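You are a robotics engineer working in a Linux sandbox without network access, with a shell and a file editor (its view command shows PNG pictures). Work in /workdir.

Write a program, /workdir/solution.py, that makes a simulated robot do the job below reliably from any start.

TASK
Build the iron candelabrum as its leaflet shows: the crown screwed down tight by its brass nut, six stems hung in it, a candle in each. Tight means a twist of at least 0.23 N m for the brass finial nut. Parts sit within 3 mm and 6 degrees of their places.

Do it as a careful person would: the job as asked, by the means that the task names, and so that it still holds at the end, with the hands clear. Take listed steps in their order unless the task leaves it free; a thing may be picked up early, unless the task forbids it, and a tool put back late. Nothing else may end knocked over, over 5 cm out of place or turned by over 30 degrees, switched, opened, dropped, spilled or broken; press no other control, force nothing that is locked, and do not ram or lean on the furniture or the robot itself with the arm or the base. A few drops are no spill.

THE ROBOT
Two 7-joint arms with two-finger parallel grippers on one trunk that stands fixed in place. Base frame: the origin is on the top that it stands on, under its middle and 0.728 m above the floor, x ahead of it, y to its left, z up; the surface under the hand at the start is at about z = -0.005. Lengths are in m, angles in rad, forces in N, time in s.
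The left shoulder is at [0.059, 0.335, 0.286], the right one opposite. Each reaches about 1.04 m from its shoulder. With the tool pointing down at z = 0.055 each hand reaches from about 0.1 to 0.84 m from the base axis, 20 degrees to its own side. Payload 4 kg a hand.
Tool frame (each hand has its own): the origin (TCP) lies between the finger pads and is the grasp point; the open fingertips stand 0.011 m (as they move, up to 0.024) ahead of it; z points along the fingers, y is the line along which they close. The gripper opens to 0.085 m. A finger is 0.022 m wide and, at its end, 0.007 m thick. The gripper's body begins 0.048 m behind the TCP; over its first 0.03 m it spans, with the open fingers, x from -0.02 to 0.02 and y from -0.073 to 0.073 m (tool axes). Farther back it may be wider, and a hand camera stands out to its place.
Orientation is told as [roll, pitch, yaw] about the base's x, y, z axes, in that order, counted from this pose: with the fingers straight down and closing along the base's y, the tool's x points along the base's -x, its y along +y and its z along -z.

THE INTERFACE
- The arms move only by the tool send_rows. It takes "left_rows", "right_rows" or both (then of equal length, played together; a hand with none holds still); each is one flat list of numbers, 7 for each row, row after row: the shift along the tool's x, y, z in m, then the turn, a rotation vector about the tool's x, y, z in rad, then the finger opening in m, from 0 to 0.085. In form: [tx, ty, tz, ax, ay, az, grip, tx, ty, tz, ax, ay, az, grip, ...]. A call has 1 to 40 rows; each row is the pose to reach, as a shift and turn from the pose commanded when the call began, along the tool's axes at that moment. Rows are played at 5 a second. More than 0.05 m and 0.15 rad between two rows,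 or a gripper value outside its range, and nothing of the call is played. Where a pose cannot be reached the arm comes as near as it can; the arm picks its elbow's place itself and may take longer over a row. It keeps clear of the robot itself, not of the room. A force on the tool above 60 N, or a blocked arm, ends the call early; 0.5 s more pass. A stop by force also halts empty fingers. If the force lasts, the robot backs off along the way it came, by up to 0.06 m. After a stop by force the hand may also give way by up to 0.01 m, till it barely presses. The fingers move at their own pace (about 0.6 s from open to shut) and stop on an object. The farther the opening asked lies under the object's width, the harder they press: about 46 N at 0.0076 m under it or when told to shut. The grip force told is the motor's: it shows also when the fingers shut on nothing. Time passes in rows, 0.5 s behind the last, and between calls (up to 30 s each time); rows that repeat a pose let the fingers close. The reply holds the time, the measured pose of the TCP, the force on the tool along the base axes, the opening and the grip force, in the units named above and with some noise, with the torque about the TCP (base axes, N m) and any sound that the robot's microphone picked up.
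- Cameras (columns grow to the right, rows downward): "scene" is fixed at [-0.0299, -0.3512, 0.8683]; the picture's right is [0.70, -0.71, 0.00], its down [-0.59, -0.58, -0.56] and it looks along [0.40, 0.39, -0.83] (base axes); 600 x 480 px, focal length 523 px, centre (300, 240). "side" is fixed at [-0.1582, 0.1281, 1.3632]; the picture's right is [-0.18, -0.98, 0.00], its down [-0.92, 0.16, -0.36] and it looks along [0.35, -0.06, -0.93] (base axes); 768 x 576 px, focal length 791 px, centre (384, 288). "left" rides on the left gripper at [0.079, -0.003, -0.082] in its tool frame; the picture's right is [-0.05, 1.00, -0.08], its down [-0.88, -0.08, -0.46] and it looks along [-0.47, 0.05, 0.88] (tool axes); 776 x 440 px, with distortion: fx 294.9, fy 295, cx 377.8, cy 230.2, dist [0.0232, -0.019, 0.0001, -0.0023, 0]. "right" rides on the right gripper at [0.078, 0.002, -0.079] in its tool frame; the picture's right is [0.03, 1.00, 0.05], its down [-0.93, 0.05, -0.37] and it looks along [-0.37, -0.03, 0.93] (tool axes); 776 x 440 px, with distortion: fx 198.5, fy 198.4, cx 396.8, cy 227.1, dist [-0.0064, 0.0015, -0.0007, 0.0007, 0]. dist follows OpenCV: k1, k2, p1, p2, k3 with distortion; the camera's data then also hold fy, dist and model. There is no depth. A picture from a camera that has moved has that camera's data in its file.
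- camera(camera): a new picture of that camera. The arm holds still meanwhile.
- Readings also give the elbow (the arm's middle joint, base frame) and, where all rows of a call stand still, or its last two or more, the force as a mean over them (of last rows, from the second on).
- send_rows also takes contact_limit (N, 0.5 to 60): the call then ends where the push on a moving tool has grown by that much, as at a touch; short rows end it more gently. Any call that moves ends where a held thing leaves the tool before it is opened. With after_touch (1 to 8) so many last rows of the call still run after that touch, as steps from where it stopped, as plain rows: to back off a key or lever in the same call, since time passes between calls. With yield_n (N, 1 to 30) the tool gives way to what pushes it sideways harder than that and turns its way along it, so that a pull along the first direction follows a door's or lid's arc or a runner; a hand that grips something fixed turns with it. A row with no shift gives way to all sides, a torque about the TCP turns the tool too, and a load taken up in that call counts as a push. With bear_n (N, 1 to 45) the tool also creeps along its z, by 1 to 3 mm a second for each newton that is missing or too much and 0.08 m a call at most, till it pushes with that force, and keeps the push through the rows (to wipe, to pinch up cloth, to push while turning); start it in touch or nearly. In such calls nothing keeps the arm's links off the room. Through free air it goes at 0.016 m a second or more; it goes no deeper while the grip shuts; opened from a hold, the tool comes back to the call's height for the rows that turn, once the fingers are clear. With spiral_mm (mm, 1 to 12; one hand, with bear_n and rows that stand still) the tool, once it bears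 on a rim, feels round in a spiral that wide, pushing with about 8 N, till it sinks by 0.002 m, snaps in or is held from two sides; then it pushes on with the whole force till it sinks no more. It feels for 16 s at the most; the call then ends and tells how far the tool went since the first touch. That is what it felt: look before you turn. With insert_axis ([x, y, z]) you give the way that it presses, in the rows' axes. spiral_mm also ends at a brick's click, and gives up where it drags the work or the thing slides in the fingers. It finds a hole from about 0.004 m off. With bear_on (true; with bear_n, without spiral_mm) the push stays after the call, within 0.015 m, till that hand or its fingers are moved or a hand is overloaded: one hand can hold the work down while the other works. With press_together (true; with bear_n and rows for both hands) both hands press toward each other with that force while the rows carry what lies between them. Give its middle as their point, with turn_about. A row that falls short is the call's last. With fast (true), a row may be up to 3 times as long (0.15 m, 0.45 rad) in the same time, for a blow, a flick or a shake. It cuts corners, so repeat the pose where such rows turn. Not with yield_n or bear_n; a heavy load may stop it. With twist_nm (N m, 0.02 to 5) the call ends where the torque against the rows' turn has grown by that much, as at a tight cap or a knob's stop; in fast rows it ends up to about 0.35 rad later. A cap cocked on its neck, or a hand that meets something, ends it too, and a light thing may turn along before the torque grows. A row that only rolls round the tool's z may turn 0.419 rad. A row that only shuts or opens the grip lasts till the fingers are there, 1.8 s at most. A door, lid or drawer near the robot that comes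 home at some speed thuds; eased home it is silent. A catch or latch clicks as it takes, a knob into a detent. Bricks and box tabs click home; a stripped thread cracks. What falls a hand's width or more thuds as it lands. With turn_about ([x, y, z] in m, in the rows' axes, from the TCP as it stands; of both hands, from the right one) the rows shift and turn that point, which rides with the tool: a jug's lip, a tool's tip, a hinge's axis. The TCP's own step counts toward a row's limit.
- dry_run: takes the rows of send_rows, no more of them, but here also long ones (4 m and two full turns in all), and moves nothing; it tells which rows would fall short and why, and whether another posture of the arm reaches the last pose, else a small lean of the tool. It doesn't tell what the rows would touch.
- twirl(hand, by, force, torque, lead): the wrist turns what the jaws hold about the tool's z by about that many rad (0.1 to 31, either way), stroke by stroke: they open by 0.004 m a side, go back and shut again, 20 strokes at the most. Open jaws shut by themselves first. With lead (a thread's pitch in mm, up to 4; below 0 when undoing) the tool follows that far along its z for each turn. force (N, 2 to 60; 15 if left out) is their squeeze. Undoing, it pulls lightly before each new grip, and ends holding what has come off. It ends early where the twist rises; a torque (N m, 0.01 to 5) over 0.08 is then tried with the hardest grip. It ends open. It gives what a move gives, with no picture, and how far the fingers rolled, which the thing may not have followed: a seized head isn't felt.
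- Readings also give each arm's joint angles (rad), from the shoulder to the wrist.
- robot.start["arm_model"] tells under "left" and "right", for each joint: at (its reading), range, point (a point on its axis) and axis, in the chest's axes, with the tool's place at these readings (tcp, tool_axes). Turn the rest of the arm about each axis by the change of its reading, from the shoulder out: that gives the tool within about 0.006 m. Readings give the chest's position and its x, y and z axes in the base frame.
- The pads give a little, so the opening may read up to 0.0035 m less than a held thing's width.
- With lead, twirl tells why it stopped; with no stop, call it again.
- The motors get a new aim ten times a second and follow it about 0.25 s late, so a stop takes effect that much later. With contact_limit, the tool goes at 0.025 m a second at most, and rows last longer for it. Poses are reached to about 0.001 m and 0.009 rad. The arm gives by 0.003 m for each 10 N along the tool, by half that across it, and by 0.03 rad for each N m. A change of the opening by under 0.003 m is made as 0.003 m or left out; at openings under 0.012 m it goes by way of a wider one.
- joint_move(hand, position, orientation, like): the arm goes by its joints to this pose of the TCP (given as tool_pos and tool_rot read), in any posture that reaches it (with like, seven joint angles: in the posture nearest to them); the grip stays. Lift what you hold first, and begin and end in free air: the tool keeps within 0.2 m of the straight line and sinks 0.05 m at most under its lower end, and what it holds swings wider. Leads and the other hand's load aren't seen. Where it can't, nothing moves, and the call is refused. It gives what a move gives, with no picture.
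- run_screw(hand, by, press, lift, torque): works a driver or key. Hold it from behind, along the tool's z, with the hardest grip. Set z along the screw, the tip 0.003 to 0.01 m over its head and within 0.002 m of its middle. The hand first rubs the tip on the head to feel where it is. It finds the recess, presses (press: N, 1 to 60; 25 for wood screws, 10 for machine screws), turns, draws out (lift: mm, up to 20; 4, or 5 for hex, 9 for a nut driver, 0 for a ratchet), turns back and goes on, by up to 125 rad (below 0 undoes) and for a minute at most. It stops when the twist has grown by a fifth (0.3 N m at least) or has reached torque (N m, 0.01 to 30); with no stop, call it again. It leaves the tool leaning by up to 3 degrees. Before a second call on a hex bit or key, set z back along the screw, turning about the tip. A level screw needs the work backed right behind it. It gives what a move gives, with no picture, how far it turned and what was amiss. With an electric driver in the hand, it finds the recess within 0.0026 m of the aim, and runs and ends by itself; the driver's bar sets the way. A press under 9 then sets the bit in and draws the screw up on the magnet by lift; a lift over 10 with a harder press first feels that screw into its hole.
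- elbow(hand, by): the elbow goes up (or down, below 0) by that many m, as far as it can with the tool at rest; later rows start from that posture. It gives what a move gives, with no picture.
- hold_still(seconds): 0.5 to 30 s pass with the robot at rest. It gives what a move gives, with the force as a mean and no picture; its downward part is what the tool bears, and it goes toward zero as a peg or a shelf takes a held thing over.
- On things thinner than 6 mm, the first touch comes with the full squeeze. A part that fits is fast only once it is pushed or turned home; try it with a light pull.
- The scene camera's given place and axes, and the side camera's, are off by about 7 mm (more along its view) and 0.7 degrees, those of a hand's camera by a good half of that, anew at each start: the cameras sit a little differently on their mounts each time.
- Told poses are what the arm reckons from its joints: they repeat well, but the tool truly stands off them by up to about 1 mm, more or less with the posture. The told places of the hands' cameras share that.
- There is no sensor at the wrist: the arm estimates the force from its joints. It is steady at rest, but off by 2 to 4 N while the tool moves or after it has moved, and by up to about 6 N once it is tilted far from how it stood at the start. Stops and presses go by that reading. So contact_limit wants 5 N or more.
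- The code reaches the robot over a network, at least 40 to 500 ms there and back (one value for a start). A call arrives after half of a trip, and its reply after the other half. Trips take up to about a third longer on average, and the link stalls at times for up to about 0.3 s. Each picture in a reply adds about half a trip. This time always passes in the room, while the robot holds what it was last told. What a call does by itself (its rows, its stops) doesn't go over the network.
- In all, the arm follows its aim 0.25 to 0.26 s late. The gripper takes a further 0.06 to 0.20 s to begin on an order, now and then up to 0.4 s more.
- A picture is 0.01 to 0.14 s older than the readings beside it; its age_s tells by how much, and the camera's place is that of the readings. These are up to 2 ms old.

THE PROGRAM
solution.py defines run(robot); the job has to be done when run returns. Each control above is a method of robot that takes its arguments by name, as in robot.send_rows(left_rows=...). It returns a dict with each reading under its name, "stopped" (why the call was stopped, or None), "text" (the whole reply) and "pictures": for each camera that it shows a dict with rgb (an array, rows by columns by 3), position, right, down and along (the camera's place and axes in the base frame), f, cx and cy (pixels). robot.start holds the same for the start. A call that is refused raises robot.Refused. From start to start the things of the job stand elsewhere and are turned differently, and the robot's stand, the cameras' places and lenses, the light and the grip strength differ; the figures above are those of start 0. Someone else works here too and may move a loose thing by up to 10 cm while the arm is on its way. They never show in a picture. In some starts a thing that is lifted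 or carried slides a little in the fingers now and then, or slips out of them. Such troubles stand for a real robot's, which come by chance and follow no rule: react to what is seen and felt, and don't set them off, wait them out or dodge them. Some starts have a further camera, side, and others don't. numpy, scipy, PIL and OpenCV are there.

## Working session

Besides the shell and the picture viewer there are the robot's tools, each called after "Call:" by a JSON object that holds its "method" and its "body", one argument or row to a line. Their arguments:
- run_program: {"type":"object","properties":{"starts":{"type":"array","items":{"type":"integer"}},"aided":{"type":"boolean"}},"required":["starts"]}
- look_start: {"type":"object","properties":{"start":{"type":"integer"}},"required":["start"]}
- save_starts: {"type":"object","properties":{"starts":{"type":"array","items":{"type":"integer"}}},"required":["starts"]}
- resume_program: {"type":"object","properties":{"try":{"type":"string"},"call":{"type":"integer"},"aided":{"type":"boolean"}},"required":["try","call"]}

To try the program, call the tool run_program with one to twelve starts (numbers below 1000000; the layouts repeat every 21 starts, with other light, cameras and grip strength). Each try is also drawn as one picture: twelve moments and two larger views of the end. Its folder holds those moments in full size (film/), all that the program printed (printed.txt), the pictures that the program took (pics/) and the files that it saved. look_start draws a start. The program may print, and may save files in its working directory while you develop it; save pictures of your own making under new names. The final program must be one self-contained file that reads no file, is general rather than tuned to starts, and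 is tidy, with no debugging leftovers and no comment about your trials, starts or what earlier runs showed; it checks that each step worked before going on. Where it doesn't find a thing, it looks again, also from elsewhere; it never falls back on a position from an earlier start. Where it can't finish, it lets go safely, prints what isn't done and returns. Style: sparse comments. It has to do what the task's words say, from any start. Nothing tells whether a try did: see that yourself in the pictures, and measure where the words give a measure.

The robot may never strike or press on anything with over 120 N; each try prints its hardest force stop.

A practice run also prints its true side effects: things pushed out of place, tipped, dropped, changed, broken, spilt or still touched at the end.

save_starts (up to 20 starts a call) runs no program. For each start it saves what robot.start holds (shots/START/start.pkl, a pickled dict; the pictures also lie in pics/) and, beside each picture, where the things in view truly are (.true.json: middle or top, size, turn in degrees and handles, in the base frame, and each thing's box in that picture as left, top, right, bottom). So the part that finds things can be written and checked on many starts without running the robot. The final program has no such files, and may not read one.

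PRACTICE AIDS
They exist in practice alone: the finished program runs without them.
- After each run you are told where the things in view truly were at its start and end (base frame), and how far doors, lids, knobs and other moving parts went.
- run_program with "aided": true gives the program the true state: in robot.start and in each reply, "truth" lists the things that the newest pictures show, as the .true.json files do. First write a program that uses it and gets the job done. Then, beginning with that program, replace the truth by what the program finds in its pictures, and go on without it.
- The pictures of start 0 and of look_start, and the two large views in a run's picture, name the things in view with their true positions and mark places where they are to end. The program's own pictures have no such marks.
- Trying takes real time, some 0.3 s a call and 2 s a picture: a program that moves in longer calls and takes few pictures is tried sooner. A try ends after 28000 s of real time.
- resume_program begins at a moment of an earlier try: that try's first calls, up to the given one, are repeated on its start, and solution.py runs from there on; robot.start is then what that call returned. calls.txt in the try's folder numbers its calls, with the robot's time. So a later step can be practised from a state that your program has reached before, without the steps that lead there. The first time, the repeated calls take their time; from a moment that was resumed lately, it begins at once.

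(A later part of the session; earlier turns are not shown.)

```bash
cd /workdir && cat src/80_look.py src/82_stock.py src/85_skills.py
```

```text
# ---------------------------------------------------------------- moving about and looking

class Explorer:
    # Tool places (x, y to the hand's own side), yaw and forward pitch in degrees.
    NEAR_STOPS = (0.28, 0.20, 0, 22), (0.24, 0.30, 15, 20), (0.20, 0.22, 0, -15), (0.27, 0.15, 35, 0)
    FAR_STOPS = (0.38, 0.16, 100, -10), (0.44, 0.27, 180, -5), (0.40, 0.40, 180, -25), (0.32, 0.52, 210, -15)

    def __init__(self, robot):
        self.robot, self.bench, self.rng = robot, Bench(), np.random.default_rng(0)
        self.arms = [Arm(robot, 'left'), Arm(robot, 'right')]
        self.rest = {}

    def other(self, arm):
        return self.arms[arm is self.arms[0]]

    def empty_arms(self):
        return [arm for arm in self.arms if not arm.load]

    def body(self, arm, resting=False):
        """The rest of the robot as balls."""
        other = self.other(arm)
        T, places, _ = other.chain.forward(self.rest[other] if resting and self.in_the_way(other) else other.q)
        hand = [beads((0, 0, -0.03), (0, 0, -0.31), 0.065), beads((0.06, 0, -0.1), (0.05, 0, -0.16), 0.05)]
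        if other.load:
            hand.append(np.pad(voxels(other.load.points(), 0.03), ((0, 0), (0, 1)), constant_values=0.025))
        return np.vstack([MAST_BALLS, arm.column, other.column, arm_balls(places), placed(T, np.vstack(hand))])

    def reach(self, arm, without=(), resting=True):
        return Reach(arm, self.bench, self.body(arm, resting), without)

    def in_the_way(self, arm):
        """Whether this arm goes to rest before the other travels."""
        return arm in self.rest and not (arm.load or arm.way_out) and abs(arm.q - self.rest[arm]).max() > 0.3

    def travel(self, arm, T, q):
        """Takes the tool to T in a posture like q."""
        if self.in_the_way(self.other(arm)):
            self.retire(self.other(arm))
        exact = arm.chain.solve(T, q)
        self.go(arm, q if exact is None else exact)

    def retire(self, arm):
        self.go(arm, self.rest[arm])

    def go(self, arm, goal):
        route = plan_route(arm, goal, self.reach(arm, resting=False).obstacles, self.bench.hazard, self.rng)
        for a, b in zip(route, route[1:]):
            for q in short_legs(arm.chain, a, b):
                arm.jump(q)

    def snap(self, arm, close=True):
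        """A picture; in a close one, no part of the robot but the fingers comes before the work."""
        picture = self.robot.camera(camera=arm.name)['pictures'][arm.name]
        return View(picture, arm.mount, arm.T, arm.width, () if close else np.vstack([self.body(arm), arm.links()]))

    def choices(self, arm, tools, costs):
        """For each free tool pose the best way to stand there: cost, arm, pose and posture."""
        reach, balls = self.reach(arm), placed(np.array(tools), arm.hand())
        gaps = reach.room(balls)
        costs = costs + 40 * (Obstacles.AMPLE - gaps) + 3 * self.bench.hazard(balls) + 2 * self.in_the_way(self.other(arm))
        found = []
        for k in np.argsort(costs):
            q, awkward = reach.postures(tools[k]) if gaps[k] > 0.015 and costs[k] < 25 and len(found) < 40 else ((), ())
            if len(q):
                total = costs[k] + awkward + travel_cost(arm.q, q)
                found.append((total.min(), arm, tools[k], q[total.argmin()]))
        return found

    def snap_from(self, choices, close=False):
        for _, arm, T, q in sorted(choices, key=lambda choice: choice[0])[:3]:
            try:
                self.travel(arm, T, q)
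                return [self.snap(arm, close)]
            except NoWay as trouble:
                print(trouble)
        return []

    def look(self, target, azimuth, slant, distance, close=False):
        """A picture of the target from about this side, slant from the vertical and distance, if there is one."""
        choices = []
        for arm in self.empty_arms():
            lens = arm.lens @ pose(rot(EX * 0.2))
            tools, costs = [], []
            for turn, share, more in itertools.product((0, -0.5, 0.5), (1, 0.6, 0.2), (0, 0.06, 0.14)):
                out = np.sin(slant * share) * heading(azimuth + turn) + np.cos(slant * share) * EZ
                for roll in np.arange(8) * np.pi / 4:
                    tools.append(along_axis(-out, target + out * (distance + more)) @ pose(rot(EZ * roll)) @ inverse(lens))
                    costs.append(2 * abs(turn) + 4 * (1 - share) + 20 * more + 0.5 * lean(tools[-1]) ** 2)
            choices += self.choices(arm, tools, np.array(costs))
        return self.snap_from(choices, close)

    def look_round(self, target, slant, distance, count=5):
        first = self.rng.uniform(0, 2 * np.pi)
        return [view for k in range(count) for view in self.look(target, first + 2 * np.pi * k / count, slant, distance)]

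    def tour(self, stops):
        views = []
        for (x, y, yaw, pitch), arm in itertools.product(stops, self.empty_arms()):
            place = np.array([x, y * arm.side, TALLEST + 0.06])
            if self.bench.wall:
                normal, distance = self.bench.wall
                place -= normal * max(0, place @ normal - distance + 0.18)
            ways = list(itertools.product((0, -20, 20, -40, 40), (1, 0.5, 0)))
            tools = [tool_down(place, np.radians(yaw + turn) * arm.side) @ pose(rot(-EY * np.radians(pitch * share))) for turn, share in ways]
            views += self.snap_from(self.choices(arm, tools, np.array([abs(turn) / 30 + 4 * (1 - share) for turn, share in ways])))
        return views

    def choose_rest(self, arm):
        angles = np.radians([100, 125, 150, 75]) * arm.side
        tools = [tool_down(arm.chain.shoulder + 0.27 * heading(a) + 0.17 * EZ, a + np.pi) for a in angles]
        return min(self.choices(arm, tools, 2.0 * np.arange(len(tools))), key=lambda choice: choice[0])[3]


# ---------------------------------------------------------------- keeping track of the things

class Surveyor(Explorer):
    surveyed = False

    def missing(self):
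        held = [arm.load.shape for arm in self.arms if arm.load]
        return [shape for shape, count in COUNTS.items() if len(self.bench.all(shape)) + held.count(shape) < count]

    def confirm(self, thing, views, lift=0.0007, least=FAINT):
        """Whether the views show a known thing; if so its pose is corrected."""
        bench, shape = self.bench, thing.shape
        flat = shape in OUTLINES or (shape is NUT and thing.axis[2] > 0.98)
        shift = 0.0012 if shape in HOLES and bench.socket(thing) else 0.003
        free = slack(shift, lift, 0 if flat else 0.025, 0.03 if shape in OUTLINES else 0.07)
        others = bench.things + [arm.held for arm in self.arms if arm.load]
        found = fit(thing, views, free, others)
        if shape is CROWN:
            # Its rings fit however it is turned.
            least, others = max(least, FAIR), neighbours(thing, others)
            fits = [fit(thing.moved(thing.T @ pose(rot(EZ * yaw))), views, free, others) for yaw in np.arange(-5, 6) * 0.1 if found.match < SURE]
            found = max([found] + fits, key=lambda found: found.match)
        if found.match > least:
            bench.correct(thing, found if shape is not FOOT else found.moved(pose(thing.T[:3, :3], found.at(0))))
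            thing.match = found.match
        return found.match > least

    def candidates(self, shape, views):
        bench = self.bench
        area = bench.extent(0.3) if self.surveyed else AREA
        yield from in_places(bench.empty_places(shape), views, bench.things)
        if shape is CANDLE:
            yield from leaning([hole for hole in bench.empty_places(shape) if bench.socket(hole).shape is STRIP], views, bench.things)
        if shape is FOOT and self.surveyed and CROWN in self.missing():
            crown = find_big(CROWN, views, *area, bench.table + COLLAR_TOP * bench.size, [bench.size])
            yield crown and Thing(FOOT, pose(p=crown.at(-COLLAR_TOP)), bench.size, crown.match)
        if shape in OUTLINES:
            yield find_big(shape, views, *area, bench.table, [bench.size] if bench.things else np.arange(0.88, 1.13, 0.03))
        elif bench.things:
            yield from Search(shape, views, bench, self.rng).finds(*bench.extent(0.3))

    def find(self, shapes, views):
        """Adds the missing things that the views show. Returns places that deserve a closer look."""
        hints = []
        for shape in shapes:
            doubtful = []
            for thing in self.candidates(shape, views) if shape in self.missing() else ():
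                if thing and thing.match > (SURE if shape in (FOOT, CROWN) else FAIR):
                    self.bench.add(thing)
                    self.bench.size = thing.size
                elif thing:
                    doubtful.append(thing)
                if shape not in self.missing():
                    break
            else:
                hints += [thing.at(0.03) for thing in sorted(doubtful, key=lambda thing: -thing.match)[:1] if thing.match > FAINT]
        return hints

    def take_stock(self, views):
        """Gives up the things that the views show to be gone. Returns whether there were any."""
        bench, count = self.bench, len(self.bench.things)
        for thing in [thing for shape in COUNTS for thing in bench.all(shape)]:
            near = [view for view in views if norm(thing.at(0.05) - view.eye) < 0.42 and in_sight(thing, view, bench.things) > 0.5]
            if thing in bench.things and len(near) > 1 and not self.confirm(thing, best_views(thing, near, bench.things), 0.0015):
                bench.lose(thing)
        return len(bench.things) < count

    def other_looks(self):
        for shape in (FOOT, RACK, STRIP):
            for thing in self.bench.all(shape):
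                yield self.look_round(thing.at(0.02), 0.9, 0.3)
        yield self.tour(self.NEAR_STOPS + self.FAR_STOPS)

    def find_missing(self, views):
        looks, tried = self.other_looks(), []
        while True:
            hints = [hint for hint in self.find(COUNTS, views) if all(norm(hint - old) > 0.05 for old in tried)]
            if not self.missing():
                return
            if hints and len(tried) < 3:
                tried.append(hints[0])
                more = self.look_round(hints[0], 0.5, 0.26, 4)
            elif (more := next(looks, None)) is None:
                return
            views = more if self.take_stock(more) and self.surveyed else views + more

    def review(self, place):
        """Looks round a place where something was not as expected."""
        for arm in self.empty_arms():
            if arm.grip < WIDE:
                arm.fingers(WIDE)
        views = self.look_round(np.r_[place[:2], self.bench.table + 0.04], 0.55, 0.33)
        self.take_stock(views)
        self.find_missing(views)

    def look_round_rack(self):
        views = []
        for rack, k in itertools.product(self.bench.all(RACK), range(6)):
            side = rack.T[:3, :3] @ heading(k * np.pi / 3)
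            views += self.look(rack.at(0.03) + 0.08 * side, np.arctan2(side[1], side[0]), 0.3, 0.32)
        return views

    def measure(self, views):
        """Takes the table's height and the kit's size from the big things."""
        bench = self.bench
        fits = [fit(thing, best_views(thing, views, bench.things, 7), slack(0.002, 0.002, 0, 0.01, 0.01), bench.things) for thing in bench.things]
        bench.table, bench.size = np.mean([(thing.T[2, 3], thing.size) for thing in fits], axis=0)
        bench.things = [Thing(thing.shape, shifted(thing.T, EZ * (bench.table - thing.T[2, 3])), bench.size) for thing in fits]
        for arm in self.arms:
            arm.mount.iron = tone_of(bench.all(FOOT), [view for view in views if view.mount is arm.mount])

    def survey(self):
        """Calibrates the cameras, charts the bench and finds the kit on it."""
        bench = self.bench
        for arm in self.arms:
            arm.grip = WIDE
            arm.line(shifted(arm.T, EZ * (TALLEST + 0.05 - arm.T[2, 3])))
        views = self.tour(self.NEAR_STOPS)
        calibrate(views)
        bench.wall = wall_plane(surfaces([Depth(a, b) for a, b in stereo_pairs(views, 1)]))
        views += self.tour(self.FAR_STOPS)
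        calibrate(views)
        bench.chart([Depth(a, b) for a, b in stereo_pairs(views)])
        bench.table = table_height(bench.surface)
        self.rest = {arm: self.choose_rest(arm) for arm in self.arms}
        for hint in self.find(OUTLINES, views):
            views += self.look_round(hint, 0.4, 0.36, 3)
        self.find(OUTLINES, views)
        if not bench.the(FOOT):
            raise Trouble('the foot was not found')
        bases = [arm.chain.shoulder for arm in self.arms]
        bench.fence(bases)
        close = self.look_round_rack()
        views += close
        calibrate(views)
        self.measure(views)
        bench.chart([Depth(a, b) for a, b in stereo_pairs(views) if b in close])
        self.find_missing(views)
        bench.fence(bases)
        bench.sift()
        self.surveyed = True


# ---------------------------------------------------------------- handling the parts

# Well above the 0.23 N m that count as tight, since the arm only estimates the twist; lower if the pads slip.
FINAL_TORQUES = 0.38, 0.38, 0.38, 0.36, 0.33, 0.3, 0.3


class Fitter(Surveyor):
    def __init__(self, robot):
        super().__init__(robot)
        self.visit, self.failed = None, []
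        self.tight = False

    def shunned(self, arm, tools):
        """The extra cost of tool poses like those at which something went wrong."""
        cost = np.zeros(len(tools))
        for visit in self.failed:
            alike = (norm(tools[:, :3, 3] - visit.tool[:3, 3]) < 0.03) & (np.sum(tools[:, :3, :3] * visit.tool[:3, :3], (1, 2)) > 2.7)
            cost += 4 * alike * (visit.arm is arm)
        return cost

    def expect(self, thing, views, least=FAINT):
        if not self.confirm(thing, views, least=least):
            self.bench.lose(thing)
            raise Trouble(f'the {thing.shape.name} is not where it should be')

    def grasp(self, visit):
        """Closes the fingers on a thing and returns it as it sits between them."""
        arm, thing, self.visit = visit.arm, visit.site.thing, visit
        grip = inverse(thing.T) @ visit.tool
        arm.fingers(visit.opening)
        self.travel(arm, shifted(visit.tool, visit.empty), visit.first)
        arm.way_out, views = [arm.T], []
        for share in (0.45, 0):
            views.append(self.snap(arm))
            self.expect(thing, views, FAINT if share else 0.8 * thing.match)
            arm.glide(shifted(thing.T @ grip, visit.empty * share), 0.005, contact_limit=8)
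        arm.fingers(visit.grip.width - 0.0045 if thing.shape is CANDLE else 0, 2)
        if not max(visit.grip.width - 0.0035, 0.0007) < arm.width < visit.grip.width + 0.0035:
            arm.fingers(visit.opening)
            raise Trouble(f'the fingers missed the {thing.shape.name}')
        off = (inverse(arm.T) @ thing.T @ grip)[:3, 3]
        return thing.moved(arm.T @ shifted(inverse(grip), off * (1, 0, 1)))

    def take(self, visit):
        arm, thing = visit.arm, self.grasp(visit)
        arm.hold(thing)
        self.bench.things.remove(visit.site.thing)
        start = arm.T
        for shift in visit.loaded:
            if arm.line(shifted(start, shift), 0.005, contact_limit=15):
                arm.line(start, 0.005, contact_limit=25)
                self.let_go(arm, thing, visit)
                raise Trouble(f'the {thing.shape.name} is caught')
        arm.way_out = []

    def check_load(self, arm):
        """Sees how the part sits in the hand now."""
        view, guess = self.snap(arm), arm.held
        fits = [fit_held(guess, view, self.bench.things, *give) for give in ((0.001, 0.0007), (0.002, 0.006), (0.007, 0.009))]
        best = int(np.argmax([found.match - 0.05 * k for k, found in enumerate(fits)]))
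        if fits[best].match > FAINT:
            arm.hold(fits[best])
        if best == 2 or 0 < fits[best].match < FAINT:
            raise Askew(f'the {guess.shape.name} has moved in the fingers')
        return view

    def inspect(self, arm):
        """Has the other hand look from both sides at the part that this one holds."""
        across, middle = arm.T[:3, 1] * np.sign(arm.T[:3, 1] @ (self.other(arm).chain.shoulder - arm.T[:3, 3])), arm.held.points().mean(axis=0)
        views = [view for turn in (-0.5, 0.5) for view in self.look(middle, np.arctan2(across[1], across[0]) + turn, 1.2, 0.24, close=True)]
        views.append(self.snap(arm))
        fits = [fit(arm.held, views, np.array([give, 0.0007, give, 0.02, 25 * give, 0.02, 0]), self.bench.things, arm.T[:3, :3], arm.T[:3, 3], 3)
                for give in (0.003, 0.007, 0.014)]
        arm.hold(max(fits, key=lambda found: found.match))
        return views

    def put(self, arm, goals):
        """Puts the held part down at the best of the goals. Returns whether there was a way."""
        self.visit = visit = best_visit(self.reach(arm), goals, Grip(inverse(arm.load.T), arm.width), arm.q, False, self.shunned)
        if visit:
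            self.travel(arm, shifted(visit.tool, visit.loaded[-1]), visit.first)
            arm.way_out = [arm.T]
            self.let_go(arm, self.insert(arm, visit.site) if visit.site.carrier else self.lay(arm, visit.site.thing), visit)
        return bool(visit)

    def let_go(self, arm, thing, visit):
        if thing not in self.bench.things:
            self.bench.add(thing)
        arm.load, arm.way_out = None, [shifted(arm.T, visit.empty)]
        arm.fingers(visit.opening, 2)
        arm.glide(arm.way_out[0], 0.012)
        arm.way_out = []
        self.expect(thing, [self.snap(arm)])

    @staticmethod
    def aim(arm, bottom, axis):
        """The tool pose that gives the held part this bottom and axis."""
        held = arm.held
        return shifted(turned(arm.T, swing(held.axis, axis), held.at(0)), bottom - held.at(0))

    def lay(self, arm, goal):
        self.check_load(arm)
        T = self.aim(arm, goal.at(0), goal.axis)
        arm.glide(shifted(T, EZ * 0.025), 0.015)
        if not arm.line(shifted(T, -EZ * 0.008), 0.003, contact_limit=5) or arm.T[2, 3] > T[2, 3] + 0.008:
            raise Trouble(f'the {goal.shape.name} did not come to lie on the table')
        return arm.held.moved(shifted(T @ arm.load.T, (arm.T[:3, 3] - T[:3, 3]) * (1, 1, 0)))

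    def insert(self, arm, site):
        """Lowers the held part into its seat by eye and by touch."""
        shape, carrier = site.thing.shape, site.carrier
        spot, entry = carry(inverse(carrier.T), site.thing.at(0)), ENTRY[shape] * carrier.size

        def above(height):
            return self.aim(arm, carry(carrier.T, spot + EZ * entry) + EZ * (height - entry), EZ)

        def off():
            return arm.held.at(0) - carry(carrier.T, spot)

        def press(force, rows, **options):
            arm.line(arm.T, rest=rows, bear_n=force, insert_axis=(-arm.T[2, :3]).tolist(), **options)

        for gap, within in ((0.011, 0.003), (0.006, 0.0008)):
            view = self.check_load(arm)
            if in_sight(carrier, view, self.bench.things + [arm.held]) > (0.3 if carrier.shape is CROWN else 0.05):
                self.expect(carrier, [view])
            arm.glide(above(entry + gap), 0.005, within, contact_limit=7)
        touched = arm.line(above(-0.006), 0.004 if shape is STEM else 0.002, contact_limit=6)
        if touched and off()[2] > 0.5 * entry:
            press(6, 2, spiral_mm=3.5)
        for force in (6, 12, 20):
            if norm(off()[:2]) < 0.006 and (-0.004 if force == 6 and shape is CANDLE else 0.002) < off()[2] < 0.7 * entry:
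                press(force, int(8 + off()[2] / 0.003))
        if norm(off()[:2]) > 0.006 or not -0.0048 < off()[2] < min(0.6 * entry, 0.005):
            arm.way_out.insert(0, shifted(arm.T, EZ * (arm.way_out[0][2, 3] - arm.T[2, 3])))
            raise Askew(f'the {shape.name} did not find its seat')
        return arm.held.moved(pose((above(0) @ arm.load.T)[:3, :3], carry(carrier.T, spot)))

    def twirl(self, arm, by, torque):
        """Turns the nut on. Returns whether the twist rose to the torque."""
        stopped = arm.read(self.robot.twirl(hand=arm.name, by=by, force=20, lead=1000 * PITCH, torque=torque))
        arm.grip = min(arm.width, WIDE)
        if stopped and 'twist' not in stopped:
            raise Trouble(f'the nut could not be turned: {stopped}')
        return bool(stopped)

    def steady(self, crown, arm):
        """Has the other hand hold the crown by an eye, clear of this hand as it rolls."""
        helper = self.other(arm)
        sweep = placed(arm.T @ np.array([pose(rot(EZ * k * np.pi / 8)) for k in range(16)]), CAMERA_BALLS).reshape(-1, 4)
        reach, site = Reach(helper, self.bench, np.vstack([self.body(helper), sweep]), [crown]), Site(crown, [(0, [EZ * 0.001])])
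        visits = [best_visit(reach, [site], grip, helper.q, True, self.shunned) for grip in eye_grips(crown.size)]
        visit = min(filter(None, visits), key=lambda visit: visit.cost, default=None)
        if visit:
            self.grasp(visit)
        return visit

    def run_down(self, arm, travel):
        start = arm.T[:3, 3]
        for turns in range(2, 13, 2):
            if self.twirl(arm, 4 * np.pi, 0.13):
                return
            arm.line(pose(arm.T[:3, :3], start - EZ * min(turns * PITCH, travel)))
        raise Trouble('the nut does not go down')

    def is_down(self, nut, crown, view):
        low, high = (fit(nut.moved(pose(p=crown.at(HUB_TOP + gap))), [view], slack(0.0006)).match for gap in (0, NUT_TRAVEL))
        return low > high

    def tighten(self, visit):
        """Screws the nut down till the twist has twice been reached with the foot standing still."""
        arm, nut, crown = visit.arm, visit.site.thing, visit.site.carrier
        self.grasp(visit)
        lowest = arm.T[2, 3] - max((nut.at(0) - crown.at(HUB_TOP))[2], 0)
        hold, reached, slipped, proofs = None, False, False, 0
        for torque in FINAL_TORQUES:
            if not (reached or slipped):
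                self.run_down(arm, arm.T[2, 3] - lowest)
                nut.T = pose(p=crown.at(HUB_TOP))
            arm.line(shifted(arm.T, EZ * (lowest - arm.T[2, 3])))
            self.expect(crown, [self.snap(arm)])
            before, reached = crown.T, self.twirl(arm, 0.55, torque)
            self.expect(crown, [self.snap(arm)])
            slipped = apart(before, crown.T)[1] > (0.07 if hold else 0.03)
            proofs += reached and not slipped
            if proofs == 2:
                break
            if slipped and not hold:
                hold = self.steady(crown, arm)
        if hold:
            self.let_go(hold.arm, crown, hold)
        self.visit = visit
        self.let_go(arm, nut, visit)
        if not self.is_down(nut, crown, self.snap(arm)):
            nut.T = pose(p=crown.at(HUB_TOP + NUT_TRAVEL))
            raise Trouble('the nut is not down')
        if not proofs:
            raise Trouble('the nut did not come tight')
        self.tight = True
```

```bash
cd /workdir && cat src/55_bench.py src/60_arm.py src/70_plan.py src/72_grips.py
```

```text
# ---------------------------------------------------------------- what is known of the workplace

AREA = (-0.15, -0.9), (0.85, 0.8)
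TALLEST = 0.35


class Bench:
    """Ghosts are things that may or may not be there: the arms keep clear of them too."""

    def __init__(self):
        self.table, self.wall, self.size = 0.0, None, 1.0
        self.things, self.ghosts = [], []
        self.depths = []
        self.surface = self.clutter = np.zeros((0, 3))
        self.cells = Grid(*AREA, 0.02)
        self.unseen = np.full(self.cells.points.shape[:2], TALLEST)
        self.outside = np.ones_like(self.unseen)

    def all(self, shape):
        return [thing for thing in self.things if thing.shape is shape]

    def the(self, shape):
        return next(iter(self.all(shape)), None)

    def seats(self, shape):
        """Where things of this shape belong, as far as what carries them is in place: pairs of seat and carrier."""
        if shape is FOOT:
            return [(foot, None) for foot in self.all(FOOT)]
        below, spots = SEATS.get(shape, (FOOT, ()))
        return [(Thing(shape, carrier.T @ pose(p=spot * self.size), self.size), carrier) for carrier in self.mounted(below) for spot in spots]

    def mounted(self, shape):
        seats = self.seats(shape)
        return [thing for thing in self.all(shape) if any(thing.is_at(seat, 0.016 if shape is NUT else 0.006) for seat, _ in seats)]

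    def free_seats(self, shape):
        mounted = self.mounted(shape)
        return [(seat, carrier) for seat, carrier in self.seats(shape) if not any(thing.is_at(seat, 0.02) for thing in mounted)]

    def assembly(self):
        return [thing for shape in (FOOT, *SEATS) for thing in self.mounted(shape)]

    def holes(self, shape):
        """Where things of this shape stand in the kit as it is laid out."""
        holder, spots = HOLES.get(shape, (None, ()))
        return [(Thing(shape, carrier.T @ pose(p=spot * self.size), self.size), carrier) for carrier in self.all(holder) for spot in spots]

    def empty_places(self, shape):
        return [place for place, _ in self.holes(shape) + self.seats(shape) if not any(thing.is_at(place, 0.022) for thing in self.things)]

    def extent(self, margin):
        points = np.vstack([thing.points()[:, :2] for thing in self.things + self.ghosts])
        return np.maximum(points.min(axis=0) - margin, AREA[0]), np.minimum(points.max(axis=0) + margin, AREA[1])

    def correct(self, thing, found):
        """Moves a thing to where it was found; the candelabrum moves as a whole."""
        change = found.T @ inverse(thing.T)
        whole = thing.shape in (FOOT, CROWN) and thing in self.assembly()
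        for part in self.assembly() if whole else [thing]:
            part.T = change @ part.T

    def add(self, thing):
        self.things.append(thing)
        self.outside = np.minimum(self.outside, spatial.cKDTree(thing.points()[::9, :2]).query(self.cells.points)[0])
        if len(self.all(thing.shape)) == COUNTS[thing.shape]:
            self.ghosts = [ghost for ghost in self.ghosts if ghost.shape is not thing.shape]

    def lose(self, thing):
        """Gives up a thing that is not where it was, with all that it carried."""
        for other in [other for other in self.things if self.socket(other) is thing]:
            self.lose(other)
        self.things.remove(thing)
        self.ghosts.append(thing)

    def loose(self, shape):
        mounted = self.mounted(shape)
        return [thing for thing in self.all(shape) if thing not in mounted]

    def solid(self, without=()):
        return np.vstack([thing.points() for thing in self.things + self.ghosts if thing not in without] + [self.clutter])

    def socket(self, thing):
        """What the thing is stuck in or on, if anything."""
        places = self.holes(thing.shape) + self.seats(thing.shape)
        return next((carrier for place, carrier in places if thing.is_at(place, 0.022)), None)

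    def chart(self, depths):
        """Notes the surfaces, and up to which height each cell of the top may hide something."""
        self.depths += depths
        self.surface = surfaces(self.depths)
        self.wall = wall_plane(self.surface) or self.wall
        space = Grid((*AREA[0], 0.03), (*AREA[1], TALLEST), 0.02).points
        agree, deny, _ = poll(self.depths, space.reshape(-1, 3))
        clear = ((deny >= 2) & (deny > agree)).reshape(space.shape[:3])
        self.unseen = ndimage.median_filter(np.where(clear, space[..., 2], TALLEST).min(axis=2), 3)
        self.sift()

    def sift(self):
        """Keeps as clutter the surfaces that the table, the wall and the known things do not explain."""
        points = self.surface[self.surface[:, 2] > self.table + 0.018]
        if self.wall:
            points = points[points @ self.wall[0] < self.wall[1] - 0.025]
        away = np.ones(len(points))
        if self.things:
            away = spatial.cKDTree(np.vstack([t.points() for t in self.things])).query(points, distance_upper_bound=0.1)[0]
        points, away = points[away > 0.014], away[away > 0.014]
        cells = tuple(((points - points.min(axis=0, initial=0)) / 0.01).astype(int).T)
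        filled = np.zeros([c.max(initial=0) + 1 for c in cells], bool)
        filled[cells] = True
        labels = ndimage.label(filled, np.ones((3, 3, 3)))[0][cells]
        self.clutter = points[np.bincount(labels, away > 0.04)[labels] >= 12]

    def fence(self, bases):
        """Notes how far each cell lies outside the zone that the kit and the arms' bases span."""
        sides = spatial.ConvexHull(np.vstack([thing.points() for thing in self.things] + bases)[:, :2]).equations
        self.outside = np.max(self.cells.points @ sides[:, :2].T + sides[:, 2], axis=-1)

    def hazard(self, balls):
        """How deep each set of balls dips into space where something may stand: glass, the unseen, or a thing that was moved."""
        centres, radii, cells = balls[..., :3], balls[..., 3], self.cells.index(balls[..., :2])
        unseen, outside = (ndimage.map_coordinates(values, cells, order=1, mode='nearest') for values in (self.unseen, self.outside))
        tallest = TALLEST + (np.clip(6 * (centres @ self.wall[0] + radii + 0.1 - self.wall[1]), 0, 1) if self.wall else 0)
        heights = np.maximum(unseen - 0.03, tallest * np.clip((outside + radii - 0.05) / 0.06, -0.1, 1))
        for ghost in self.ghosts:
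            near = norm(centres[..., :2] - ghost.at(0)[:2]) - radii < (0.24 if ghost.shape in (FOOT, CROWN) else 0.14)
            heights = np.maximum(heights, np.where(near, ghost.points()[:, 2].max() + 0.02, -1))
        return 100 * np.sum(np.clip(heights - centres[..., 2] + radii, 0, 0.1) * (radii + 0.002), -1)


# ---------------------------------------------------------------- the arms

class Trouble(Exception):
    """A step did not go as it should."""


class NoWay(Trouble):
    """A move could not be planned; nothing has changed."""


class Askew(Trouble):
    """The part in the hand may not sit as believed."""


class Arm:
    def __init__(self, robot, name):
        start = robot.start
        self.robot, self.name, self.side = robot, name, 1 if name == 'left' else -1
        self.chain = Chain(start['arm_model'][name], pose(np.array(start['chest axes']).T, start['chest position']))
        shoulder = self.chain.shoulder
        self.column = np.vstack([beads(shoulder * (1, 1, 0), shoulder - EZ * 0.09, 0.05), beads(shoulder - EZ * 0.05, shoulder, 0.065)])
        self.load, self.empty_width = None, 0
        self.way_out = []
        self.read(start)
        self.grip = min(self.width, WIDE)
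        self.mount = Mount()
        self.lens = inverse(self.T) @ View(start['pictures'][name], self.mount).told

    def read(self, reply):
        self.T = from_readings(reply[self.name + '_tool_pos'], reply[self.name + '_tool_rot'])
        self.q, self.force = (np.array(reply[self.name + key], float) for key in ('_joint angles', '_ft_force'))
        self.width = reply[self.name + '_gripper_width']
        self.reply = reply
        if self.load and (self.width < self.empty_width or 'left the tool' in (reply.get('stopped') or '')):
            name, self.load = self.load.shape.name, None
            raise Trouble(f'the {name} slipped out of the {self.name} hand')
        return reply.get('stopped')

    @property
    def held(self):
        return self.load.moved(self.T @ self.load.T)

    def hold(self, thing):
        self.load = thing.moved(inverse(self.T) @ thing.T)
        self.empty_width = self.grip + min(0.4 * (self.width - self.grip), 0.002)

    def hand(self):
        return hand_with(self.width, self.load)

    def links(self):
        return arm_balls(self.chain.forward(self.q)[1])

    def rows(self, poses):
        steps = inverse(self.T) @ np.array(poses)
        rows = np.c_[steps[:, :3, 3], rotvec(steps[:, :3, :3]), np.full(len(steps), self.grip)]
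        return {self.name + '_rows': rows.ravel().tolist()}

    def line(self, T, pace=0.03, rest=1, **options):
        """Moves the tool straight to T, by pace metres a row. Returns why it was stopped, or None."""
        distance, angle = apart(self.T, T)
        count = min(int(max(distance / pace, angle / 0.12)) + 1, 40 - rest)
        poses = [between(self.T, T, (k + 1) / count) for k in range(count)] + [T] * rest
        return self.read(self.robot.send_rows(**self.rows(poses), **options))

    def glide(self, T, pace=0.03, within=0.005, **options):
        """Moves straight to T through free air."""
        for _ in range(3):
            stopped = self.line(T, pace, **options)
            off = apart(self.T, T)[0]
            if stopped or off > 0.012:
                raise Trouble(f'the {self.name} hand did not get through: {stopped or "out of reach"}')
            if off < within:
                return

    def fingers(self, opening, rest=1):
        self.grip = float(np.clip(opening, 0, WIDE))
        return self.line(self.T, rest=rest)

    def jump(self, q):
        T = self.chain.forward(q)[0]
        try:
            stopped = self.read(self.robot.joint_move(hand=self.name, position=T[:3, 3].tolist(), orientation=as_angles(T),
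                                                      like=q.tolist()))
        except self.robot.Refused as refusal:
            if abs(q - self.q).max() < 0.3:
                raise NoWay(f'the {self.name} arm cannot get there: {refusal}')
            self.jump((self.q + q) / 2)
            return self.jump(q)
        if stopped:
            raise Trouble(f'the {self.name} arm did not get there: {stopped}')


def hand_with(opening, load=None):
    balls = hand_balls(round(min(opening, WIDE), 3))
    return balls if load is None else np.vstack([balls, load.balls()])


class Obstacles:
    """Clouds of equal balls, planes given as (normal into the plane, distance), and the table, which fingertips may skim."""
    AMPLE = 0.03

    def __init__(self, clouds, planes, table):
        self.trees = [(spatial.cKDTree(points, balanced_tree=False), radius) for points, radius in clouds if len(points)]
        self.planes, self.table = planes, table

    def room(self, balls):
        """The least gap that each set of balls leaves; the thicker a ball, the wider a berth it is given."""
        centres, radii = balls[..., :3], 1.25 * balls[..., 3]
        gap = np.min([np.ones(radii.shape)] + [distance - centres @ normal for normal, distance in self.planes], axis=0)
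        for some in (radii < 0.02, radii >= 0.02):
            for tree, radius in self.trees if some.any() else ():
                nearest = tree.query(centres[some], distance_upper_bound=radii[some].max() + radius + self.AMPLE)[0]
                gap[some] = np.minimum(gap[some], nearest - radius)
        above = centres[..., 2] - self.table - radii
        return np.minimum(np.minimum(gap - radii, np.where(radii < 0.006, 15 * above - 0.005, above)).min(axis=-1), self.AMPLE)


def self_gap(hand, links):
    """The gap between a hand and its own upper arm."""
    hand, upper = hand[..., ::3, None, :], links[..., None, :7, :]
    return (norm(hand[..., :3] - upper[..., :3]) - hand[..., 3] - upper[..., 3]).min(axis=(-1, -2)) - 0.02


def along_route(route, step):
    return np.vstack([np.linspace(a, b, int(norm((b - a) * JOINT_REACH) / step) + 2) for a, b in zip(route, route[1:])])


JOINT_REACH = np.array([0.7, 0.7, 0.5, 0.55, 0.35, 0.4, 0.15])
# Shoulder and elbow angles that keep the hand high and near its own base.
TUCKS = (-0.05, 1.25), (-0.35, 1.5)


def plan_route(arm, goal, obstacles, hazard, rng):
    """Postures through which the arm gets to the goal posture: the best way through a graph whose legs are tried as needed."""
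    chain, hand = arm.chain, arm.hand()

    def gaps_and_tolls(postures):
        tools, places, _ = chain.forward(postures)
        balls, links = placed(tools, hand), arm_balls(places)
        both = np.concatenate([balls, links], 1)
        gaps = np.minimum(obstacles.room(both), self_gap(balls, links))
        return gaps, 600 * (obstacles.AMPLE - gaps) ** 2 + hazard(both)

    def toll(leg):
        for step in (0.15, 0.025):
            gaps, tolls = gaps_and_tolls(along_route(leg, step))
            if gaps.min() < least:
                return np.inf
        return tolls.mean() * norm((leg[1] - leg[0]) * JOINT_REACH) / step

    def length(a, b):
        return abs(a - b).max(axis=-1) + 0.3 * abs(a - b) @ JOINT_REACH + 0.3

    ends = np.array([arm.q, goal])
    least = min(0.002, gaps_and_tolls(ends)[0].min() - 0.001)
    best, route = length(*ends) + toll(ends), ends
    if best < length(*ends) + 1:
        return route
    raised = [chain.solve(shifted(chain.forward(q)[0], EZ * by), q) for q in np.linspace(*ends, 3) for by in (0.06, 0.14, 0.24, 0.36)]
    raised += [np.array([q[0], shoulder, 0, elbow, *q[4:]]) for q in np.linspace(*ends, 5) for shoulder, elbow in TUCKS]
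    raised = np.array([*ends] + [q for q in raised if q is not None and chain.margin(q).min() > 0.03])
    a, b = raised[rng.integers(len(raised), size=(2, 500))]
    mixed = a + rng.uniform(size=a.shape) * (b - a) + rng.normal(size=a.shape) * rng.uniform(0.1, 0.7, (len(a), 1))
    gaps, tolls = gaps_and_tolls(mixed)
    order = np.argsort(8 * tolls + length(mixed, arm.q) + length(mixed, goal) + rng.uniform(0, 2, len(mixed)))
    nodes = np.vstack([raised, mixed[order][(gaps > 0.012)[order] & (chain.margin(mixed).min(axis=1) > 0.1)[order]][:45]])
    costs, tried = length(nodes[:, None], nodes), set()
    for _ in range(700):
        totals, before = csgraph.dijkstra(costs, indices=0, return_predecessors=True)
        if totals[1] >= best - 0.5 - 0.02 * len(tried):
            break
        way = [1]
        while way[0]:
            way.insert(0, before[way[0]])
        for i, j in set(zip(way, way[1:])) - tried:
            tried |= {(i, j), (j, i)}
            costs[i, j] = costs[j, i] = costs[i, j] + toll(nodes[[i, j]])
        if costs[way[:-1], way[1:]].sum() < best:
            best, route = costs[way[:-1], way[1:]].sum(), nodes[way]
    if best == np.inf:
        raise NoWay(f'no free way for the {arm.name} arm')
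    return route


def short_legs(chain, a, b):
    """Splits a joint move into legs on which the tool keeps near the straight line."""
    path = chain.forward(np.linspace(a, b, 11))[0][:, :3, 3]
    if norm(path - np.linspace(path[0], path[-1], 11)).max() < 0.12 and path[:, 2].min() > path[[0, -1], 2].min() - 0.03:
        return [b]
    return short_legs(chain, a, (a + b) / 2) + short_legs(chain, (a + b) / 2, b)


# ---------------------------------------------------------------- reaching

class Reach:
    """Where one arm can go while the other stays as it is, or rests."""

    def __init__(self, arm, bench, body, without=()):
        self.arm, self.bench = arm, bench
        clouds = [(bench.solid(without), 0)] + [(body[body[:, 3] == r, :3], r) for r in np.unique(body[:, 3])]
        self.obstacles = Obstacles(clouds, [(bench.wall[0], bench.wall[1] - 0.01)] if bench.wall else [], bench.table)
        self.room = self.obstacles.room

    def postures(self, T):
        """The postures for a tool pose in which the arm is clear, and how awkward each is."""
        chain = self.arm.chain
        q = chain.postures(T)
        if not len(q):
            return q, np.zeros(0)
        _, places, axes = chain.forward(q)
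        links, margin = arm_balls(places), chain.margin(q)
        gap = np.minimum(self.room(links), self_gap(placed(T, hand_balls(WIDE)), links))
        cost = (30 * (Obstacles.AMPLE - gap) + 12 * np.sum(np.maximum(0.45 - margin, 0) ** 2, 1) + 1.5 * abs(axes[:, 3, 2])
                + 8 * np.sum(np.maximum(0.6 - abs(q[:, [3, 5]]), 0) ** 2, 1) + 0.4 * abs(q[:, 2]) + 0.15 * abs(q[:, 4])
                + self.bench.hazard(links))
        good = (gap > 0) & (margin.min(axis=1) > 0.08)
        return q[good], cost[good]

    def through(self, tools):
        """First and last postures with which the arm can run straight through these tool poses, and their costs."""
        first, cost = self.postures(tools[0])
        last = first
        for T in tools[1:]:
            following, more = self.postures(T) if len(first) else (first, cost)
            if not len(following):
                return following, following, more
            steps = abs(last[:, None] - following).max(axis=2)
            good, nearest = steps.min(axis=1) < 0.75, steps.argmin(axis=1)
            first, last, cost = first[good], following[nearest[good]], np.maximum(cost, more[nearest])[good]
        return first, last, cost


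def travel_cost(a, b):
    step = abs(a - b)
    return 0.25 * step.max(axis=-1) + 0.2 * step @ JOINT_REACH


def lean(T):
    return np.arccos(np.clip(-T[..., 2, 2], -1, 1))


# ---------------------------------------------------------------- ways to take a part and to put it down

@dataclass(eq=False)
class Grip:
    """A way to hold a part, as the tool's pose in the part's frame. Only a firm one serves to seat it."""
    tool: np.ndarray
    width: float
    cost: float = 0.0
    firm: bool = True


def pinches(tip, ahead, across, width, cost=0.0, firm=True):
    return [Grip(pose(np.stack([np.cross(y, ahead), y, ahead], 1), tip - ahead * fingertip(width)), width, cost, firm)
            for y in (across, -across)]


def round_grips(width, floor, tilts, deepest, cost=0.0, firm=True):
    """Grips across a round body, tilted from its axis; the pads stay above floor and pass the axis by deepest at most."""
    grips = []
    for tilt in np.radians(tilts):
        sine, cosine = np.sin(tilt), np.cos(tilt)
        past = min(0.007 * sine, deepest - 0.011 * abs(cosine)) * (tilt > 0)
        grips += pinches(EZ * (floor + 0.011 * sine) - EX * past, -cosine * EZ - sine * EX, EY, width, cost + 0.6 * (tilt > 0), firm)
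    return grips


def grips_for(shape, size):
    tilts = range(0, 91, 15)
    if shape is FOOT:
        return round_grips(0.0346 * size, 0.107 * size, [0], 0)
    if shape is CROWN:
        out = heading(np.pi / 6)
        return pinches((RING_RADIUS * out + 0.005 * EZ) * size, -EZ, out, 0.003)
    if shape is NUT:
        return round_grips(0.0308 * size, 0.004, [0], 0) + round_grips(0.0308 * size, 0.0025, tilts[2:], 0.0154 * size - 0.003)
    if shape is CANDLE:
        deepest = 0.00965 * size - 0.0028
        return (round_grips(0.0193 * size, 0.057 * size, tilts[:3], 0.012) + round_grips(0.0193 * size, 0.048 * size, tilts[3:], deepest)
                + [grip for floor in (0.004, 0.03) for grip in round_grips(0.0193 * size, floor, (60, 90, 115, 140), deepest, 1, False)])
    return (round_grips(0.0253 * size, CUP_FLOOR * size + 0.003, tilts, 0.013)
            + [grip for floor in (0.012, 0.045) for grip in round_grips(0.01 * size, floor * size, (60, 75, 90, 110, 135), 0.006, 3 - 50 * floor, False)]
            + pinches((0.0152 * EX + 0.0868 * EZ) * size, -EX, EZ, 0.005, 2, False))


def eye_grips(size):
    return [Grip(shifted(grip.tool, EYES[0] * size), grip.width) for grip in round_grips(0.02 * size, -0.003, (45, 60, 75, 90), 0.015)]


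@dataclass(eq=False)
class Site:
    """A pose at which a part is taken or put, and the free ways out of it, each a cost and a list of shifts."""
    thing: Thing
    ways: list
    cost: float = 0.0
    carrier: Thing = None

    def stances(self, grip):
        axis, T = self.thing.axis, self.thing.T
        if axis[2] ** 2 < 0.98:
            up = unit(EZ - axis[2] * axis)
            T = pose(np.stack([up, np.cross(axis, up), axis], 1), T[:3, 3])
        count = 6 if self.thing.shape is CROWN else 24
        return T @ np.array([pose(rot(EZ * 2 * np.pi * k / count)) for k in range(count)]) @ grip.tool


def along_way(shifts, step):
    corners = [np.zeros(3), *shifts]
    return np.vstack([corners[0]] + [np.linspace(a, b, int(norm(b - a) / step) + 2)[1:] for a, b in zip(corners, corners[1:])])


def site_of(thing, bench, cost=0.0):
    carrier = bench.socket(thing)
    if carrier:
        out = thing.axis * (ENTRY[thing.shape] * thing.size + 0.004)
        return Site(thing, [(0, [out, out + EZ * (0.026 if carrier.shape is not STRIP else 0.075)])], cost, carrier)
    up = EZ * (0.006 if thing.shape is FOOT else 0.11)
    slides = [length * way + 0.003 * EZ for length in (0.012, 0.03, 0.06, 0.1) for way in heading(np.arange(12) * np.pi / 6 + np.arctan2(*thing.axis[1::-1]))]
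    obstacles = Obstacles([(bench.solid([thing]), 0)], [], -1)
    ways = []
    for shifts in [[up]] + [[slide, slide + up] for slide in slides]:
        gaps = obstacles.room(thing.balls() + np.pad(along_way(shifts, 0.004), ((0, 0), (0, 1)))[2:, None])
        ways.append((400 * np.maximum(0.0025 - gaps, 0).sum() + 15 * norm(shifts[0][:2]), shifts))
        if ways[0][0] < 0.3:
            break
    return Site(thing, sorted(ways, key=lambda way: way[0])[:3], cost)


@dataclass(eq=False)
class Visit:
    """How an arm stands at a site; the empty hand comes or goes by one shift, the loaded hand by a list of them."""
    cost: float
    arm: Arm
    site: Site
    grip: Grip
    tool: np.ndarray
    opening: float
    empty: np.ndarray
    loaded: list
    first: np.ndarray
    last: np.ndarray


SNUG, TIGHTEST = 0.008, -0.003


def narrowness(gap):
    return np.where(gap > TIGHTEST, 50 * (Obstacles.AMPLE - gap) + 600 * np.maximum(0.005 - gap, 0), np.inf)


def best_visit(reach, sites, grip, coming_from, taking, shunned, limit=np.inf):
    """The best way to take the part from one of these sites, or to put it there, if one costs less than the limit."""
    empty_hand, shut_hand = hand_with(grip.width + SNUG), hand_with(grip.width)
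    toll = 1 if taking else 2
    stances = [(site, T) for site in sites for T in site.stances(grip) if lean(T) < 1.65]
    if not stances:
        return None
    tools = np.array([T for _, T in stances])
    balls = placed(tools, empty_hand)
    plain = np.array([site.cost for site, _ in stances]) + 1.2 * lean(tools) ** 2 + 2 * reach.bench.hazard(balls) + shunned(reach.arm, tools)
    bounds, best = plain + narrowness(reach.room(balls)), None

    def gap_on(T, hand, shifts):
        return reach.room(placed(T, hand) + np.pad(along_way(shifts, 0.012), ((0, 0), (0, 1)))[:, None]).min()

    for k in np.argsort(bounds):
        if bounds[k] >= limit - 0.3:
            break
        site, T = stances[k]
        q, awkward = reach.postures(T)
        if bounds[k] + (awkward + toll * travel_cost(coming_from, q)).min(initial=np.inf) >= limit:
            continue
        gap, empty = max(((gap_on(T, empty_hand, [shift]), shift) for shift in (-0.075 * T[:3, 2], 0.075 * unit(2 * EZ - T[:3, 2]))),
                         key=lambda way: round(way[0], 3))
        squeeze, loaded = min(((cost + narrowness(min(gap, gap_on(T, shut_hand, shifts))), shifts) for cost, shifts in site.ways),
                              key=lambda way: way[0])
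        path = [shifted(T, shift) for shift in (empty, *along_way(loaded, 0.06))]
        first, last, awkward = reach.through(path if taking else path[::-1])
        costs = plain[k] + squeeze + awkward + toll * travel_cost(coming_from, first)
        if costs.min(initial=np.inf) < limit:
            limit, opening = costs.min(), max(grip.width + SNUG + np.clip(gap - 0.002, 0, 0.01), 0.013)
            best = Visit(limit, reach.arm, site, grip, T, opening, empty, loaded, first[costs.argmin()], last[costs.argmin()])
    return best


def best_transfer(reaches, source, goals, grips, shunned, limit=np.inf):
    """The cheapest way to bring a part from its site to one of the goals: the cost and the visit that takes it."""
    best = None
    for grip, reach in itertools.product(grips, reaches):
        take = best_visit(reach, [source], grip, reach.arm.q, True, shunned, limit - grip.cost - 0.7)
        put = take and best_visit(reach, goals, grip, take.last, False, shunned, limit - grip.cost - take.cost)
        if put:
            limit, best = grip.cost + take.cost + put.cost, take
    return (limit, best) if best else (np.inf, None)
```

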